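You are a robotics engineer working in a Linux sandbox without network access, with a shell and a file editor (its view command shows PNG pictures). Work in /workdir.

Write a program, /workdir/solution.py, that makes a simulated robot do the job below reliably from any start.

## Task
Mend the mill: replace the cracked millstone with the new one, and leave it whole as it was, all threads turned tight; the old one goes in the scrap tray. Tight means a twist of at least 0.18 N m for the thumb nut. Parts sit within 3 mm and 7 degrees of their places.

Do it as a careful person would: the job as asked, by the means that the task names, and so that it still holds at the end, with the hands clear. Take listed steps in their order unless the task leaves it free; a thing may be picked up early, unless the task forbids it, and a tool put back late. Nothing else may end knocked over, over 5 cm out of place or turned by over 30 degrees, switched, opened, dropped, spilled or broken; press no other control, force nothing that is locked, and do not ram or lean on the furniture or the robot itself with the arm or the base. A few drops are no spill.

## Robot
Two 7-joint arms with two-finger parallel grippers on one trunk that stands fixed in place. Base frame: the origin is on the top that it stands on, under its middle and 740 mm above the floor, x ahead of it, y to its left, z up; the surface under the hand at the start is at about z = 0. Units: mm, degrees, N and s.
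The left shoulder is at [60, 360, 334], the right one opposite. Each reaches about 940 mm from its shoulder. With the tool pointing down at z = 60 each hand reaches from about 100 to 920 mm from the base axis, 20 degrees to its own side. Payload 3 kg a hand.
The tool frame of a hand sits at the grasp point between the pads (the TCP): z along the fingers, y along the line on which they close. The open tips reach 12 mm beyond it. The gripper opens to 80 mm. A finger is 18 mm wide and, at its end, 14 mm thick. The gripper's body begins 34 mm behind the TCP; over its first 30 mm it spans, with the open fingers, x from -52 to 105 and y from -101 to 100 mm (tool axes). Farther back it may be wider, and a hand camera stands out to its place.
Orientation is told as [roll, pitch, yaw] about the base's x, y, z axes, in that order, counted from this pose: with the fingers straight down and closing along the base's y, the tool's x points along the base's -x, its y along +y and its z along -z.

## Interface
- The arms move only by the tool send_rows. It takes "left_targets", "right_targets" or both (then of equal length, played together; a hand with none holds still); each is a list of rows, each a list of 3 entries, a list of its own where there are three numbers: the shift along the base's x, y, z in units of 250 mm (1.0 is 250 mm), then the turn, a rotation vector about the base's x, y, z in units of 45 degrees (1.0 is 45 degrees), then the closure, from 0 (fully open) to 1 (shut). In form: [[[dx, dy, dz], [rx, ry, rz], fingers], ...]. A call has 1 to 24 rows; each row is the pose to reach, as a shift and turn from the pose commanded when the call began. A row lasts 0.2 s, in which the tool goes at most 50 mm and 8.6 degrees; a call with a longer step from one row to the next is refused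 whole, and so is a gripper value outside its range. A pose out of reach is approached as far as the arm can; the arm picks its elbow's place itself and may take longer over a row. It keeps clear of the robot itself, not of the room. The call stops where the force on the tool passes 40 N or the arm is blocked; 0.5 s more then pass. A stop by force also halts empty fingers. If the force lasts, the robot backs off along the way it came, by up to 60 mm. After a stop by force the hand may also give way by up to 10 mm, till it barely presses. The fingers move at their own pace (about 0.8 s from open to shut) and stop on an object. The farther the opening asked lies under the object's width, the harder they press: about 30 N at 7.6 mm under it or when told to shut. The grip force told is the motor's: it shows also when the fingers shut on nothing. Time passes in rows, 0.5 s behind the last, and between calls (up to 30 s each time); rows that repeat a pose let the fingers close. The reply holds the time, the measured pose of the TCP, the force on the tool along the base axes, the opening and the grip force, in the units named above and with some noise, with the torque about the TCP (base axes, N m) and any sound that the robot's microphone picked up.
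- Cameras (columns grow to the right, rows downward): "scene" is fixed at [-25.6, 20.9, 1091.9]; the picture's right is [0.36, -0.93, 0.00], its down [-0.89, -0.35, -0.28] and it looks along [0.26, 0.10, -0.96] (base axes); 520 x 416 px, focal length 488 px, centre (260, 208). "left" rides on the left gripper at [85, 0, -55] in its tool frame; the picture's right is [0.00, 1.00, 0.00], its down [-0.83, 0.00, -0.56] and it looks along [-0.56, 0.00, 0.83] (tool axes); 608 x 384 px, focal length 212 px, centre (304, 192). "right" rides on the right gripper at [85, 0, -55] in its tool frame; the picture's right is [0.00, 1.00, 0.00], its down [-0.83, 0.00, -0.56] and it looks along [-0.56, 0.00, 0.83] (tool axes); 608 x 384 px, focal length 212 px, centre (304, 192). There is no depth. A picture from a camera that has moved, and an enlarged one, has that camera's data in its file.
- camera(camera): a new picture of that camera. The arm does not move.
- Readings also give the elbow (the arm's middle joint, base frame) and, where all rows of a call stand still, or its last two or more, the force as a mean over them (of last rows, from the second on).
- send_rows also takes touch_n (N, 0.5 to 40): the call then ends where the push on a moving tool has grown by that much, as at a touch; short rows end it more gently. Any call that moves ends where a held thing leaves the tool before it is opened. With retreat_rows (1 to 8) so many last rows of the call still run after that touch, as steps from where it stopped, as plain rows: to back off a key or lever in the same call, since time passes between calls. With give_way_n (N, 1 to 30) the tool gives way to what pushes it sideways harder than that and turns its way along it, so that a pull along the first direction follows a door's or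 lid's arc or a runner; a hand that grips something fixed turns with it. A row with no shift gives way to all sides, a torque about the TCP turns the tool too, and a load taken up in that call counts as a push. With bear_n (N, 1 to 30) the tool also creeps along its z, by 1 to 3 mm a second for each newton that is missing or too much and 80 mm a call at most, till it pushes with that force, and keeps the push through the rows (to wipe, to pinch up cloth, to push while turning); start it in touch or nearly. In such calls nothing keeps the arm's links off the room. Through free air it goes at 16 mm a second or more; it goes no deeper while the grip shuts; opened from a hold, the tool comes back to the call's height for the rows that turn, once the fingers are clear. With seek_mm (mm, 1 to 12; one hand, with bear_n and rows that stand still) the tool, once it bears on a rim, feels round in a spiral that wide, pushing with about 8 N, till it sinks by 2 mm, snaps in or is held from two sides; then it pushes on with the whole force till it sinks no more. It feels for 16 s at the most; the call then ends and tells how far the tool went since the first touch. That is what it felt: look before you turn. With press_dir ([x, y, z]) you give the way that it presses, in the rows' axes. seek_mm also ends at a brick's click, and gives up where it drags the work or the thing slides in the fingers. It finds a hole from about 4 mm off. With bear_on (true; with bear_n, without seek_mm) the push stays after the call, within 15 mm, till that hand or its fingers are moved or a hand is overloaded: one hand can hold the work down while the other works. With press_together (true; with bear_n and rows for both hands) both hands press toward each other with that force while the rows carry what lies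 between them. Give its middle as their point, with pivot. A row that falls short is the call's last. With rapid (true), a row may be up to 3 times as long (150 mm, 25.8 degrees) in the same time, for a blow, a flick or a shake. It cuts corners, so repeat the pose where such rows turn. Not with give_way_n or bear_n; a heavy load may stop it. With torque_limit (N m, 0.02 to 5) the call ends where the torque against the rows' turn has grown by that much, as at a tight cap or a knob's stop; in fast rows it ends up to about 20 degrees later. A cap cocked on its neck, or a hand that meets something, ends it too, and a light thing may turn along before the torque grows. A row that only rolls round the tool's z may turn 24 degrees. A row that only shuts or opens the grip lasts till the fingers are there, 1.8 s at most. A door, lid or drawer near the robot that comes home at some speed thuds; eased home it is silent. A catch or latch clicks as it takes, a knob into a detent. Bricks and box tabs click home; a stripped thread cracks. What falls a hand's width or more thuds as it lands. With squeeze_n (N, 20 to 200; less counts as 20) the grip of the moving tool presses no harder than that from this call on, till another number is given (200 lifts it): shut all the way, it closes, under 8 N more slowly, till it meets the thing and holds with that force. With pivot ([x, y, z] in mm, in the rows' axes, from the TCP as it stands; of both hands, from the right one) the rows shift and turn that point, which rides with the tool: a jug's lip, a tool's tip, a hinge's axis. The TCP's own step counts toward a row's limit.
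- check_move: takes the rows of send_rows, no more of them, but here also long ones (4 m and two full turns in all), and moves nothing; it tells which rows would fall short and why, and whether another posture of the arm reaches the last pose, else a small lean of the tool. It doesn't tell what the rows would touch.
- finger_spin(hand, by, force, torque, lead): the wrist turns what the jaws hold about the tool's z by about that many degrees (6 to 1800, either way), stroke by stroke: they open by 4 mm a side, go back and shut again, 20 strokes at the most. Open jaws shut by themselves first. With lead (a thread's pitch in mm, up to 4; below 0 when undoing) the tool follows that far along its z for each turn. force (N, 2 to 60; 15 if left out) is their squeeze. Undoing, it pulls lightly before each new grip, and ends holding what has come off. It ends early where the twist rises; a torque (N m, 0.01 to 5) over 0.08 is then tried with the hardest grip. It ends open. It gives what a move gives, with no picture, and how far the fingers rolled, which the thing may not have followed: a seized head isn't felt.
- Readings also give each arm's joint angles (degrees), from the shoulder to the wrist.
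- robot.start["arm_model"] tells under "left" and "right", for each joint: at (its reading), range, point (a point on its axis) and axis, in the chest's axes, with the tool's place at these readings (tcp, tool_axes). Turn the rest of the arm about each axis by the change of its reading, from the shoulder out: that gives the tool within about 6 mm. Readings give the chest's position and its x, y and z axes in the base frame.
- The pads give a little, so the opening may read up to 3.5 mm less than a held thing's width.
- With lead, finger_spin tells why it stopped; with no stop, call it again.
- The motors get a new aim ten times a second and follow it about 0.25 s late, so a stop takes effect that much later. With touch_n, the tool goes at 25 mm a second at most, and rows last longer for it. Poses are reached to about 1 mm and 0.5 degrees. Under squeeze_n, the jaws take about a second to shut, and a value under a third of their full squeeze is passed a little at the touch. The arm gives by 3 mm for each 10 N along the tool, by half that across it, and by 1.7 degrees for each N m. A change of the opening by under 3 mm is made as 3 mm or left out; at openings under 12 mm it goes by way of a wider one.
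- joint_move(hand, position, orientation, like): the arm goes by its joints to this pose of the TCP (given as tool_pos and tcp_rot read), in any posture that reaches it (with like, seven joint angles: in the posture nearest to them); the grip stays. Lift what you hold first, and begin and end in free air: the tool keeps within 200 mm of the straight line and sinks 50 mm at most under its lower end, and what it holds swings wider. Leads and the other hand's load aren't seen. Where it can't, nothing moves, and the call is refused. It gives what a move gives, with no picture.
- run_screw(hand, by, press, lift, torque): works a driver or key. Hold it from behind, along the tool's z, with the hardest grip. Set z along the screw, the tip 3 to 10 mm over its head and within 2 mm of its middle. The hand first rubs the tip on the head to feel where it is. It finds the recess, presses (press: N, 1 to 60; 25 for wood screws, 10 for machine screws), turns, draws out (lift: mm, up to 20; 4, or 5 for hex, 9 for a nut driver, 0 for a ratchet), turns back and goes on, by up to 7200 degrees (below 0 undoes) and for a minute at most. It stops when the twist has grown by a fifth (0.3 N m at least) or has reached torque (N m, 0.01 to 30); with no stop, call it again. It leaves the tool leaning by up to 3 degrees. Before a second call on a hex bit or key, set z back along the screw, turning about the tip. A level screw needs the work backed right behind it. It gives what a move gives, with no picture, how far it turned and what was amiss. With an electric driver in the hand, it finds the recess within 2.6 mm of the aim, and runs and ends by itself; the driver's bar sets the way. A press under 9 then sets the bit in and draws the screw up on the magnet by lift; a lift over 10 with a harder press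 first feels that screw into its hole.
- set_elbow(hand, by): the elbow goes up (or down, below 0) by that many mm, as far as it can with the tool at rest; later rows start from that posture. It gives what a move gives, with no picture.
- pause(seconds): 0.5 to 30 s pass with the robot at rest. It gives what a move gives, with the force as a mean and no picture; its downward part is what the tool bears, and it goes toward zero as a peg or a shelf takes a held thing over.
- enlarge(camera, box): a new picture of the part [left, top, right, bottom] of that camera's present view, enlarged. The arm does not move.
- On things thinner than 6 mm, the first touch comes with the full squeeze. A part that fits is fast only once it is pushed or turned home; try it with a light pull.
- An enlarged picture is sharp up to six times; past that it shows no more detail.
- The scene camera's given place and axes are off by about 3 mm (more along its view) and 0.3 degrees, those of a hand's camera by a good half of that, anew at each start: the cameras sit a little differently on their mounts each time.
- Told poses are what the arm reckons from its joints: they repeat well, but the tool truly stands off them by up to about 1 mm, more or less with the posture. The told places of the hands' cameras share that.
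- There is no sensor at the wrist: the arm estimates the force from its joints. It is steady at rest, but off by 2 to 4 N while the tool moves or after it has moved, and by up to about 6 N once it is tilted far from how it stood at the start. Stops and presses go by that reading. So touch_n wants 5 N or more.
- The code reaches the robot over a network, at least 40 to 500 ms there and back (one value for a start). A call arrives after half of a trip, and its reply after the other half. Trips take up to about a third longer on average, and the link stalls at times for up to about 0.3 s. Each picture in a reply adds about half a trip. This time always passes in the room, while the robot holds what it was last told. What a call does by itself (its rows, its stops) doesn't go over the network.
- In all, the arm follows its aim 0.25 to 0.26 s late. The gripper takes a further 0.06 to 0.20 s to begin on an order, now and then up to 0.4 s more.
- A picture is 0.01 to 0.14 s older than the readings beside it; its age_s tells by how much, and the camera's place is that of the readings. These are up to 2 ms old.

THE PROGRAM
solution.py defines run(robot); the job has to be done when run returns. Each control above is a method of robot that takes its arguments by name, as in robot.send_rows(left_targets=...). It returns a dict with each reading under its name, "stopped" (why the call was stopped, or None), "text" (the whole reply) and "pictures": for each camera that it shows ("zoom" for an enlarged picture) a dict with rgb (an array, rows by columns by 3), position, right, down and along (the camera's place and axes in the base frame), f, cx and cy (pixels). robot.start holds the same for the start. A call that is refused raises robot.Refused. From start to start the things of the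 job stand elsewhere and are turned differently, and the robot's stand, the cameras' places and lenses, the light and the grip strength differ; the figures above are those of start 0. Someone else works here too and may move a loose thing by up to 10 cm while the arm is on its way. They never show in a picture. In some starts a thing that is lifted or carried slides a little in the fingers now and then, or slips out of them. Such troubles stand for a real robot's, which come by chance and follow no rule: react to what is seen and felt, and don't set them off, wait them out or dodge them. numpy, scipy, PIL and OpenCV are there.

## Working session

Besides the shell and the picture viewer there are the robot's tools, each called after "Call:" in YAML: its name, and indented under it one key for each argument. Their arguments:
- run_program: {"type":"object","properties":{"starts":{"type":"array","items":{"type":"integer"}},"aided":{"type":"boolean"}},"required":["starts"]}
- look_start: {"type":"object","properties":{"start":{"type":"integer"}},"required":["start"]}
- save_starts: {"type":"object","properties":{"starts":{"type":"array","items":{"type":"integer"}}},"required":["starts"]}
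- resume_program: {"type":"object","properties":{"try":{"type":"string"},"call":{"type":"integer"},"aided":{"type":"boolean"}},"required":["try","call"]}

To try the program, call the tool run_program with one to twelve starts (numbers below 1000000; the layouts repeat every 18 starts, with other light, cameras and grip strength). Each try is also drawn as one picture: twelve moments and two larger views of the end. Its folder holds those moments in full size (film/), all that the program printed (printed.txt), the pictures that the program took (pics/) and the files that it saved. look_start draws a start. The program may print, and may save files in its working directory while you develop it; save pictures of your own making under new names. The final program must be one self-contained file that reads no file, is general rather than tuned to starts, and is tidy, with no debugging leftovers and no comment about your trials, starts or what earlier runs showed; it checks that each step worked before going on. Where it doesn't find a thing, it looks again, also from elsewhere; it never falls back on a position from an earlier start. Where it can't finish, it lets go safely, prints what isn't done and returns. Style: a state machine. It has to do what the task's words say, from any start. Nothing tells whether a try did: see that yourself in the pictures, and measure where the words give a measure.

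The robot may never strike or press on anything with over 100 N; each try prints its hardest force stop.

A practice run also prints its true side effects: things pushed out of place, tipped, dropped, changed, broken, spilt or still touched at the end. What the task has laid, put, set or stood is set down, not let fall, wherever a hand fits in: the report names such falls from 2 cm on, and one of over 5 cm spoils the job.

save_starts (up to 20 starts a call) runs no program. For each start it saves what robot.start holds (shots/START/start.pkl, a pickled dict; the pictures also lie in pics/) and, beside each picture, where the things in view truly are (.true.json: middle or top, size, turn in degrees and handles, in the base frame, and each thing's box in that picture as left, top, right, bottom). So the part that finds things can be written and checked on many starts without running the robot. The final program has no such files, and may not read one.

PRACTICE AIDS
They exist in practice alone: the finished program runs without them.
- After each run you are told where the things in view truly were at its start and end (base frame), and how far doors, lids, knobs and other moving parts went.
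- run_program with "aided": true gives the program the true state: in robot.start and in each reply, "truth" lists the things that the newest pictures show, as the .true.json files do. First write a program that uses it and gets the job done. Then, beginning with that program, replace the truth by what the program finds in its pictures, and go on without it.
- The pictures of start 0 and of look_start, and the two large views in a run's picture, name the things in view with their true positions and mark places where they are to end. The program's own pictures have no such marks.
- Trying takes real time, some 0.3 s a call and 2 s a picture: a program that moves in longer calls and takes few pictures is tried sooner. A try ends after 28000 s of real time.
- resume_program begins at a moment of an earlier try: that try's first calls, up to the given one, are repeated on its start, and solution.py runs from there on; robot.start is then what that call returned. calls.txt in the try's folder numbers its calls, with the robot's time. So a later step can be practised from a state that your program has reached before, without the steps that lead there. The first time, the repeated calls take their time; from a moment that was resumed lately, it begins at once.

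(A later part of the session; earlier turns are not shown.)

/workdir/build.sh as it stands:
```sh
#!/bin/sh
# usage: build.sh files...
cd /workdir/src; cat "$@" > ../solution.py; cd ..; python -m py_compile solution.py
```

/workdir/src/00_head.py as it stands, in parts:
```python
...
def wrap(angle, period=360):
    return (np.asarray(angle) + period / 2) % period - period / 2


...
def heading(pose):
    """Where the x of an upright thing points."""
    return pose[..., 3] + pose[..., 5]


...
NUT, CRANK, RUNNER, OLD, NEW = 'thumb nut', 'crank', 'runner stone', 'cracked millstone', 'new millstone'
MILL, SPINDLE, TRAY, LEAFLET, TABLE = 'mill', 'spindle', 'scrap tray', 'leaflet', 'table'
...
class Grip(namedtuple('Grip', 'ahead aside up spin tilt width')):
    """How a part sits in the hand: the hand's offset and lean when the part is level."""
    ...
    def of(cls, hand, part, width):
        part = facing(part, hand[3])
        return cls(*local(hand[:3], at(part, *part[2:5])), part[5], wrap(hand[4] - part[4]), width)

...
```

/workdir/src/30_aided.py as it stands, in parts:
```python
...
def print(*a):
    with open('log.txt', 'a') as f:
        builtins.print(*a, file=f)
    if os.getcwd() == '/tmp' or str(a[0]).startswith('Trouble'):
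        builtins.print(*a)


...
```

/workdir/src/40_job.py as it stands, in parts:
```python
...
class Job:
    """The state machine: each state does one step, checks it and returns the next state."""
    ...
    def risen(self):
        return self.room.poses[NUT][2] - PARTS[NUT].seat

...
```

```bash
cd /workdir && cat dev/mock.py dev/layouts.py dev/t4.py src/resume.py; cat dev/t5.py; cat dev/data.py; ls runs | tail -50
```

```text
import sys,pickle,copy,time,numpy as np,importlib.util,os
from scipy.spatial.transform import Rotation as Rot
sys.path.insert(0,'/workdir/dev')
from layouts import layout
def loadsol(f='/workdir/solution.py'):
    spec=importlib.util.spec_from_file_location('sol',f); m=importlib.util.module_from_spec(spec); spec.loader.exec_module(m); return m
S=loadsol()
class Refused(Exception): pass
class Mock:
    Refused=Refused
    def __init__(s,n,shift=None):
        s.start=pickle.load(open(f'/workdir/shots/{n}/start.pkl','rb')); T=layout(n); s.t=0; s.calls=0
        nut=T['thumb nut']; x,y,_=nut['centre']; yaw=T['mill crank']['yaw']
        s.P={k:np.array([x,y,p.seat,yaw,0.]) for k,p in S.PARTS.items()}
        s.P[S.MILL]=np.array([x,y,0,yaw,0.])
        for k,nm in ((S.NEW,'new millstone'),(S.TRAY,'scrap tray'),(S.LEAFLET,'leaflet')):
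            t=T.get(nm,dict(top=[300,-200,0],yaw=-90)); c=t.get('centre',t.get('top')); s.P[k]=np.array([c[0],c[1],0,t['yaw'],0.])
        if shift is not None: s.P[S.NEW][:2]+=shift
        s.p={h:np.array(s.start[h+'_tool_pos']) for h in('left','right')}; s.R={h:np.eye(3) for h in s.p}; s.yaw={h:0. for h in s.p}; s.w={h:80. for h in s.p}
        s.held=None; s.start['truth']=s.truth(); s.turned=0
    def truth(s):
        o=[]
        H={S.NUT:22,S.CRANK:44,S.RUNNER:53,S.OLD:16,S.NEW:16}
        names={S.NUT:'thumb nut',S.CRANK:'mill crank',S.RUNNER:'runner stone',S.OLD:'cracked millstone',S.NEW:'new millstone',S.MILL:'poppy seed mill',S.TRAY:'scrap tray',S.LEAFLET:'leaflet'}
        for k,p in s.P.items():
            c=S.shifted(p,39) if k==S.CRANK else S.shifted(p,0,-12) if k==S.MILL else p
            h=H.get(k,10); o.append(dict(name=names[k],centre=[c[0],c[1],p[2]+h/2],size=[0,0,h],yaw=p[3],tilt=0,foot_top_z=[p[2],p[2]+h]))
        return o
    def rep(s,stopped=None):
        s.calls+=1
        r=dict(stopped=stopped,time=s.t,text='',truth=s.truth(),pictures={})
        for h,sd in(('left',-1),('right',1)):
            az=np.degrees(np.arctan2(s.p[h][1]+360*sd,s.p[h][0]-60))
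            r[h+'_tool_pos']=list(s.p[h]); r[h+'_tcp_rot']=list(Rot.from_matrix(s.R[h]).as_euler('xyz',degrees=True)); r[h+'_width']=s.w[h]; r[h+'_joint angles']=[0]*6+[sd*(az-s.yaw[h])]
        return r
    def camera(s,**k): return s.rep()
    enlarge=camera
    def check_move(s,**k):
        assert len(list(k.values())[0])<=24
        return {}
    def joint_move(s,hand,position,orientation,like=None):
        s.p[hand]=np.array(position); s.R[hand]=Rot.from_euler('xyz',orientation,degrees=True).as_matrix(); s.yaw[hand]=orientation[2]; return s.rep()
    def finger_spin(s,hand,by,**k):
        s.t+=10
        if by<0: return s.rep('it has come off its thread')
        s.held=None; s.w[hand]=38; s.P[S.NUT][2]=134; return s.rep('rose to the torque')
    def send_rows(s,**k):
        h='left' if 'left_targets' in k else 'right'; rows=k[h+'_targets']; assert 1<=len(rows)<=24
        p0,R0=s.p[h].copy(),s.R[h].copy(); s.t+=0.6
        for d,r,g in rows:
            p=p0+250*np.array(d); R=Rot.from_rotvec(45*np.array(r),degrees=True).as_matrix()@R0
            ang=np.degrees(Rot.from_matrix(R@s.R[h].T).magnitude()); dp=p-s.p[h]
            assert np.linalg.norm(dp)<=50 and ang<=24 and 0<=g<=1,(dp,ang,g)
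            assert ang<=8.6 or abs(R[2,2])>.999
            dy=S.wrap(S.bearing(R[:,1])-90-s.yaw[h]); s.yaw[h]+=dy; s.p[h],s.R[h]=p,R; s.t+=.2; w=80*(1-g)
            if s.held and s.hh==h:
                n=s.held; P=s.P[n]; P[:3]=p+R@s.off; P[3]+=dy
                on=np.linalg.norm(P[:2]-s.P[S.MILL][:2])<5
                floor=S.PARTS[n].seat+(7.4*(n==S.NUT and 'touch_n' in k)) if on else 11*(n==S.OLD)
                if 'torque_limit' in k and P[2]<130: return s.rep('torque')
                if P[2]<floor-.5 and 'touch_n' in k: s.p[h][2]+=floor-P[2]; P[2]=floor; return s.rep('touch')
                if w>S.PARTS[n].width: s.held=None; P[2]=P[2] if n==S.NUT and on else floor
                else: w=S.PARTS[n].width
            elif w<5 and s.w[h]<5 and np.linalg.norm(s.P[S.NEW][:3]+(0,0,29)-p+dp)<19:
                if p[2]<28.5 and 'touch_n' in k: s.p[h][2]=29; return s.rep('touch')
                if 'bear_n' in k: s.P[S.NEW][:2]+=dp[:2]
            elif w<5:
                n=min(S.PARTS,key=lambda n:np.linalg.norm(s.P[n][:3]+(0,0,S.PARTS[n].grasp)-p))
                if np.linalg.norm(s.P[n][:3]+(0,0,S.PARTS[n].grasp)-p)<10: s.held=n; s.hh=h; s.off=(s.P[n][:3]-p)@R; w=S.PARTS[n].width
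            s.w[h]=w
        return s.rep()
if __name__=='__main__':
    os.chdir('/tmp')
    for n in map(int,sys.argv[1:]):
        t=time.time(); m=Mock(n); print('=====',n); S.run(m); print('DONE',n,round(m.t),m.calls,round(time.time()-t,1))
import json,pickle,glob,numpy as np
def layout(s):
    T={}
    for f in sorted(glob.glob(f'/workdir/shots/{s}/pics/*.true.json')):
        for t in json.load(open(f))['things']:
            if 'centre' in t or t['name'] not in T: T[t['name']]=t
    for f in glob.glob(f'/workdir/runs/012_start{s}/log.pkl'):
        tr=pickle.load(open(f,'rb'))[1]
        for t in (tr.values() if isinstance(tr,dict) else tr):
            if 'centre' in t or t['name'] not in T: T[t['name']]=t
    return T
if __name__=='__main__':
    for s in range(18):
        T=layout(s); print(s,len(T),[(k,T[k].get('centre',T[k].get('top')),T[k]['yaw']) for k in ('scrap tray',) if k in T])
from t1 import *
C=pickle.load(open('/workdir/dev/cal.pkl','rb'))
D={}
rng=np.random.default_rng(0)
for d in RUNS:
    I=run_items(d); mill,mount=C[d]
    for l in I:
        if l['tag'].split()[0] not in('survey','wide','find','left') : continue
        T=world(I,l['i']); now=truths(l); v=mkview(l,mount*(l['i']>0)); tone=cv2.GaussianBlur(v.tone,(0,0),.8)
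        def samp(W): q=v.project(W).round().astype(int); return tone[q[:,1],q[:,0]]
        W=np.c_[rng.uniform(120,mill[0]+330,600),rng.uniform(-300,350,600),np.zeros(600)]
        W=W[v.shows(v.project(W))&v.clear_of_hand(W)]
        u=v.position-W; far=S.length(u)[:,None]; X=W[:,None]+(u/far)[:,None]*np.minimum(np.linspace(0,300,40),far-15)[...,None]; ok=np.ones(len(W),bool)
        for k,p in T.items(): ok&=S.SHAPES[k].distance(S.local(X,p)).min(1)>6
        if ok.sum()>3: D.setdefault(('wood',0),[]).append(np.c_[samp(W[ok])[:40],np.full(min(40,ok.sum()),RUNS.index(d))])
        for k,p in now.items():
            if k==l['held'] or p[4]>5: continue
            if v.scale(p[:3])<.35: continue
            P,c=outline(v,k,p,T,True)
            for col in set(c):
                Q=P[c==col]; Q=Q[rng.permutation(len(Q))[:25]]
                D.setdefault((k,col),[]).append(np.c_[samp(S.place(Q,p)),np.full(len(Q),RUNS.index(d))])
D={k:np.vstack(v) for k,v in D.items()}; pickle.dump(D,open('/workdir/dev/col.pkl','wb'))
ims=[]
for k,x in D.items():
    im=np.zeros((300,600,3),np.uint8)
    for ref,ch in ((D['wood',0],2),(x,1)):
        h=np.histogram2d(ref[:,2],ref[:,1],(300,300),((-.4,1.6),(-.9,1.1)))[0]; h=cv2.GaussianBlur(h,(0,0),1); im[:,:300,ch]=255*(h/h.max())[::-1]**.35
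        h=np.histogram2d(ref[:,2],ref[:,0],(300,300),((-.4,1.6),(2,5.7)))[0]; h=cv2.GaussianBlur(h,(0,0),1); im[:,300:,ch]=255*(h/h.max())[::-1]**.35
    im[:,135]=im[240]=im[:,300]=90
    cv2.putText(im,str(k[0])+' '+str(k[1]),(5,15),0,.6,(255,255,255),1); ims.append(im)
    print(k,len(x),*[np.percentile(x[:,j],[5,50,95]) for j in range(3)])
mont(ims,3,'/workdir/m.png')
ARM_MODEL = {'left': {'at': [15.76, 14.46, 3.24, 92.77, -0.85, 72.76, 19.23], 'range': [[-164.0, 164.0], [-99.0, 99.0], [-164.0, 164.0], [6.0, 174.0], [-164.0, 164.0], [-33.0, 179.0], [-209.0, 119.0]], 'point': [[60.0, 360.0, 0.0], [60.0, 360.0, 0.0], [136.0, 338.6, 306.0], [211.5, 312.4, 285.4], [581.4, 185.2, 250.7], [581.4, 185.2, 250.7], [664.6, 156.3, 143.7]], 'axis': [[0.0, 0.0, -1.0], [0.2716, 0.9624, 0.0], [-0.2404, 0.0678, -0.9683], [0.3239, 0.946, -0.0141], [-0.9024, 0.3134, 0.2958], [0.3281, 0.9446, 0.0001], [-0.0006, 0.0001, 1.0]], 'slides': [False, False, False, False, False, False, False], 'tcp': [664.7, 156.3, 43.7], 'tool_axes': [[-1.0, -0.0013, -0.0006], [-0.0013, 1.0, -0.0001], [0.0006, -0.0001, -1.0]]}, 'right': {'at': [3.83, -52.63, -2.92, 155.76, -2.47, 76.94, 2.46], 'range': [[-164.0, 164.0], [-99.0, 99.0], [-164.0, 164.0], [6.0, 174.0], [-164.0, 164.0], [-33.0, 179.0], [-209.0, 119.0]], 'point': [[60.0, -360.0, 0.0], [60.0, -360.0, 0.0], [-190.6, -376.8, 191.8], [-140.4, -377.6, 257.3], [252.0, -363.2, 250.2], [252.0, -363.2, 250.2], [339.8, -359.4, 143.0]], 'axis': [[0.0, 0.0, 1.0], [-0.0668, 0.9978, 0.0], [-0.793, -0.0531, 0.607], [-0.0359, 0.9985, 0.0404], [0.9727, 0.0441, -0.2276], [-0.0457, 0.999, -0.0015], [-0.0016, -0.0016, -1.0]], 'slides': [False, False, False, False, False, False, False], 'tcp': [339.6, -359.5, 43.0], 'tool_axes': [[-1.0, -0.0028, 0.0016], [-0.0028, 1.0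, -0.0016], [-0.0016, -0.0016, -1.0]]}}
CHEST = [0.0, 0.0, 334.1]


def patch(robot):
    robot.start.setdefault('arm_model', ARM_MODEL)
    robot.start.setdefault('chest position', CHEST)


import sys; sys.path.insert(0,'/workdir/dev')
from overlay import *
import time
np.set_printoptions(precision=1,suppress=True,linewidth=200)
S=loadsrc('00_head.py','10_arm.py','20_room.py','25_sight.py')
class A:
    def __init__(s,l): s.turned=l['turned']; s.pose=np.r_[l['pose'],0][:6]; s.width=l['width']; s.hand=l['hand']
class B:
    def __init__(s,y): s.shoulder=np.array([60,y,334.])
def mk(l,mount=np.zeros(6)):
    pic=load(l['file']); v=S.View(pic,A(l),mount); v.pic=pic; return v
def world(I,i):
    T={'leaflet':tpose(layout(I[0]['start']%18)['leaflet'])}
    for l in I[:i+1]: T.update(truths(l))
    return {k:np.r_[p,0] for k,p in T.items()}
def setup():
    room=S.Room([B(-360),B(360)]); return room,S.Eye(None,room)
if __name__=='__main__':
    ims=[]
    for d in RUNS[int(sys.argv[1])::2]:
        I=run_items(d); T=world(I,len(I)); T.update(world(I,5)); room,eye=setup(); V=[mk(l) for l in I[:3]]; t=time.time(); out=[]
        T['table']=S.shifted(T['mill'],0,-5)
        for name in ('table','mill','leaflet','scrap tray','new millstone'):
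            sp=eye.spots(name); c=[eye.settle(name,V,g) for g in eye.sweep(name,V,sp,[(0,0,0)],5)]
            p,s=max(c,key=lambda c:c[1]); e=p-T[name]
            if name=='table': room.table=p
            else: room.poses[name]=p
            other=max([b for a,b in c if S.apart(a,p)>30],default=0)
            out.append(f"{name[:4]} {s:.2f}/{other:.2f} {S.apart(p,T[name]):.0f} {S.wrap(S.heading(e),{'scrap tray':180,'table':180,'new millstone':90}.get(name,360)):.0f}")
        print(d[-11:],' | '.join(out),round(time.time()-t,1),flush=True)
import pickle,glob,os,sys,json,numpy as np,cv2
sys.path.insert(0,'/workdir/dev')
from util import load,proj
from mont import mont
from layouts import layout
def run_items(d):
    L=pickle.load(open(d+'/log.pkl','rb')); fs=sorted(f for f in glob.glob(d+'/pics/*.png') if not os.path.basename(f).startswith('000_'))
    assert len(L)==len(fs),(d,len(L),len(fs))
    n=int(d.split('start')[1]); 
    for i,(l,f) in enumerate(zip(L,fs)): l.update(file=f,start=n,run=d,i=i)
    return L
RUNS=sorted(glob.glob('/workdir/runs/014_start*')+glob.glob('/workdir/runs/017_start*'))
RUNS=[d for d in RUNS if not d.endswith('014_start6')]
def items(runs=RUNS):
    return [l for d in runs for l in run_items(d)]
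def tpose(t):
    c=t.get('centre',t.get('top')); p=np.array([c[0],c[1],t.get('foot_top_z',[0])[0],t['yaw'],0.])
    a=np.radians(p[3]); n=t['name']
    if n=='mill crank': p[:2]-=39*np.array([np.cos(a),np.sin(a)])
    if n=='poppy seed mill': p[:2]+=12*np.array([-np.sin(a),np.cos(a)])
    if 'size' in t and len(t['size'])==3 and n!='scrap tray': p[2]=c[2]-t['size'][2]/2
    if n in('scrap tray','leaflet','poppy seed mill'): p[2]=0
    return p
002_start0
003_start0
004_start0
005_start0
006_start0
007_start0
008_start0
009_start0
010_start0
011_start0
012_start1
012_start10
012_start11
012_start13
012_start14
012_start15
012_start16
012_start3
012_start6
012_start8
013_start6
014_start1
014_start11
014_start14
014_start3
014_start6
014_start8
015_start6
016_start11
017_start18
017_start20
017_start22
017_start23
017_start24
017_start25
017_start26
017_start27
017_start29
017_start31
017_start33
017_start35
018_start29
019_start26
```

```bash
cd /workdir && cat > src/90_dev.py <<'EOF'


# ================= development wrapper (not part of the final program)
import pickle, time, traceback, sys
np.set_printoptions(precision=1, suppress=True, linewidth=200)
TRUE = {'thumb nut': NUT, 'mill crank': CRANK, 'runner stone': RUNNER, 'cracked millstone': OLD, 'new millstone': NEW,
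        'poppy seed mill': MILL, 'scrap tray': TRAY, 'leaflet': LEAFLET}
DEV = dict(t=0., calls=0, truth={}, pics=[], job=None, states=[], short=[])
LOG = open('log.txt', 'w')


def log(*a):
    print(f"[{DEV['t']:6.1f} c{DEV['calls']:3d} p{len(DEV['pics']):3d}]", *a, file=LOG, flush=True)


def tpose(t):
    c = t.get('centre', t.get('top'))
    p = np.array([c[0], c[1], t.get('foot_top_z', [0])[0], t['yaw'], t.get('tilt', 0), 0.])
    a, n = np.radians(p[3]), t['name']
    if n == 'mill crank': p[:2] -= 39 * np.array([np.cos(a), np.sin(a)])
    if n == 'poppy seed mill': p[:2] += 12 * np.array([-np.sin(a), np.cos(a)])
    if 'size' in t and len(t['size']) == 3 and n != 'scrap tray': p[2] = c[2] - t['size'][2] / 2
    if n in ('scrap tray', 'leaflet', 'poppy seed mill'): p[2] = 0
    return p


def miss(name, pose):
    if name not in DEV['truth'] or pose is None:
        return ''
    t = DEV['truth'][name]
    period = {TRAY: 180, NUT: 1, CRANK: 360, MILL: 360, LEAFLET: 360}.get(name, 90)
    return f"ERR {(pose - t)[:3]} yaw {wrap(heading(pose) - t[3], period):.1f} truetilt {t[4]:.0f}"


class Proxy:
    def __init__(self, robot):
        self.r, self.start, self.Refused = robot, robot.start, robot.Refused
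        self.take(robot.start)

    def take(self, reply):
        DEV['t'] = reply.get('time', DEV['t'])
        for t in reply.get('truth') or []:
            if t['name'] in TRUE and ('centre' in t or TRUE[t['name']] not in DEV['truth']):
                DEV['truth'][TRUE[t['name']]] = tpose(t)

    def __getattr__(self, name):
        def call(**k):
            DEV['calls'] += 1
            try:
                reply = getattr(self.r, name)(**k)
            except self.Refused as e:
                log('   REFUSED', name, str(e)[:200])
                raise
            self.take(reply)
            if reply.get('stopped'):
                log('   stop', name, reply['stopped'][:110], np.array(reply.get('right_tool_pos', [])), reply.get('right_width'))
            if 'seek_mm' in k or name == 'finger_spin':
                log('   text', [l for l in reply['text'].split('\n') if not l.startswith(('left_', 'right_', 'chest', 'truth', 'time'))][:4])
            if name in ('camera', 'enlarge'):
                job = DEV['job']
                DEV['pics'].append(dict(truth=reply.get('truth'), pose=job.arm.pose, turned=job.arm.turned, width=job.arm.width, held=job.arm.held,
                                        grip=job.arm.grip and tuple(job.arm.grip), room=dict(job.room.poses), table=job.room.table, mount=job.eye.mount, call=DEV['calls'], kind=name))
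            return reply
        return call


def spy(cls, name, after):
    plain = getattr(cls, name)

    @functools.wraps(plain)
    def wrapped(self, *a, **k):
        t = time.process_time()
        out = plain(self, *a, **k)
        after(self, a, out, time.process_time() - t)
        return out
    setattr(cls, name, wrapped)


spy(Eye, 'check', lambda s, a, o, t: log(f'   check {a[0]} {o.score:.2f}', o.pose, miss(a[0], o.pose), f'{t:.1f}s'))
spy(Eye, 'hunt', lambda s, a, o, t: log(f'   hunt {a[0]} {o.score:.2f}', o.pose, miss(a[0], o.pose), f'{t:.1f}s'))
spy(Matcher, 'sweep', lambda s, a, o, t: log(f'   sweep {a[0]}', [round(float(f.score), 2) for f in o], o and o[0].pose, o and miss(a[0], o[0].pose), f'{t:.1f}s'))
spy(Matcher, 'in_fingers', lambda s, a, o, t: log(f'   in_fingers {a[0]} {o.score:.2f}', np.array(a[2]), '->', np.array(Grip.of(a[3], o.pose, a[2].width)), miss(a[0], o.pose), f'{t:.1f}s'))
spy(Matcher, 'calibrate', lambda s, a, o, t: log('   calibrate', o[0], np.round(o[1] * 10) / 10, miss(MILL, o[0]), f'{t:.1f}s'))
spy(Matcher, 'table', lambda s, a, o, t: log(f'   table {o.score:.2f}', o.pose, f'{t:.1f}s'))
spy(Job, 'travel', lambda s, a, o, t: log(f'   travel of {len(a[0])} cost {o.cost:.0f}', o.poses[-1], f'{t:.1f}s'))
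spy(Job, 'stroke_range', lambda s, a, o, t: log('   strokes', np.array(o), f'{t:.1f}s'))
spy(Job, 'comes_off', lambda s, a, o, t: log('   comes off', o, s.risen()))


def trace(name):
    plain = getattr(Job, name)

    @functools.wraps(plain)
    def wrapped(self):
        if name != 'decide':
            log(name.upper(), self.part, 'fitting' * bool(self.fitting))
        DEV['states'].append(dict(state=name, call=DEV['calls'], room=dict(self.room.poses), table=self.room.table, crank_turn=self.room.crank_turn, mount=self.eye.mount,
                                  held=self.arm.held, grip=self.arm.grip and tuple(self.arm.grip), aim=self.arm.aim, opening=self.arm.opening,
                                  job={k: getattr(self, k) for k in ('part', 'fitting', 'studied', 'tight')}, plan=self.grip and tuple(self.grip),
                                  way_out=list(self.way_out), spins=dict(self.spins), lost=dict(self.lost)))
        try:
            return plain(self)
        except Trouble as e:
            log('TROUBLE', e)
            DEV['short'].append(f"{DEV['t']:.0f}:{name}:{e}")
            raise
    setattr(Job, name, wrapped)


for _n in STATES if 'STATES' in globals() else 'clear_left_arm survey study_mill search decide approach lift slide set_aside scrap fit unscrew screw_on inspect recover finish'.split():
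    trace(_n)


def run(robot):
    job = DEV['job'] = Job(Proxy(robot))
    if 'hook' in globals():
        hook(job)
    try:
        job.run()
    except Exception:
        log(traceback.format_exc())
        print(traceback.format_exc()[-700:])
    finally:
        pickle.dump({k: DEV[k] for k in ('pics', 'states')}, open('dev.pkl', 'wb'))
        log('END done', job.done)
        print('done', job.done, f"t={DEV['t']:.0f}", 'pics', len(DEV['pics']), DEV['short'][:6])
EOF
./build.sh 00_head.py 10_arm.py 20_room.py 25_sight.py 40_job.py 90_dev.py
```

```text
(no output)
```

Call:
run_program:
  starts: [0,1]
  aided: true

```text
start 0: the program ran to its end; ended at 668 s after 374 calls; force stops 0; side effects: none; picture: runs/020_start0/film.png
truly, at the start (base frame, mm): new millstone middle [283.0, 387.0, 8.0], turned 24.0 degrees; runner stone middle [360.0, 100.0, 107.0], turned -90.0 degrees; mill crank middle [360.0, 61.0, 142.0], turned -90.0 degrees; thumb nut middle [360.0, 100.0, 145.0], turned -90.0 degrees; cracked millstone middle [360.0, 100.0, 72.0], turned -90.0 degrees; scrap tray top [243.0, -90.0, 4.0], turned -70.0 degrees; leaflet middle [599.0, 467.0, 133.0], turned -86.0 degrees; poppy seed mill middle [348.0, 100.0, 75.0], turned -90.0 degrees
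truly, at the end (base frame, mm): new millstone middle [359.0, 100.0, 72.0], turned -1.0 degrees; runner stone middle [360.0, 100.0, 106.0], turned -91.0 degrees; mill crank middle [358.0, 61.0, 142.0], turned -92.0 degrees; thumb nut middle [359.0, 100.0, 145.0], turned -101.0 degrees; cracked millstone middle [241.0, -92.0, 12.0], turned -54.0 degrees; scrap tray top [243.0, -90.0, 4.0], turned -70.0 degrees; scrap tray middle [243.0, -90.0, 15.0], turned -70.0 degrees; poppy seed mill middle [347.0, 100.0, 75.0], turned -90.0 degrees
done True t=666 pics 168 ['131:lift:the crank slipped out of the fingers']

start 1: the program ran to its end; ended at 546 s after 262 calls; force stops 0; side effects: none; picture: runs/020_start1/film.png
truly, at the start (base frame, mm): new millstone middle [275.0, 295.0, 8.0], turned -44.0 degrees; runner stone middle [260.0, 150.0, 107.0], turned -90.0 degrees; mill crank middle [260.0, 111.0, 142.0], turned -90.0 degrees; thumb nut middle [260.0, 150.0, 145.0], turned -90.0 degrees; cracked millstone middle [260.0, 150.0, 72.0], turned -90.0 degrees; scrap tray top [259.0, -119.0, 4.0], turned -90.0 degrees; leaflet middle [547.0, 327.0, 133.0], turned -91.0 degrees
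truly, at the end (base frame, mm): new millstone middle [260.0, 150.0, 72.0], turned -2.0 degrees; runner stone middle [260.0, 150.0, 106.0], turned -91.0 degrees; mill crank middle [259.0, 111.0, 142.0], turned -92.0 degrees; thumb nut middle [260.0, 150.0, 145.0], turned -98.0 degrees; cracked millstone middle [257.0, -120.0, 12.0], turned -131.0 degrees; scrap tray top [259.0, -119.0, 4.0], turned -90.0 degrees; scrap tray middle [259.0, -119.0, 15.0], turned -90.0 degrees
done True t=546 pics 85 []
```

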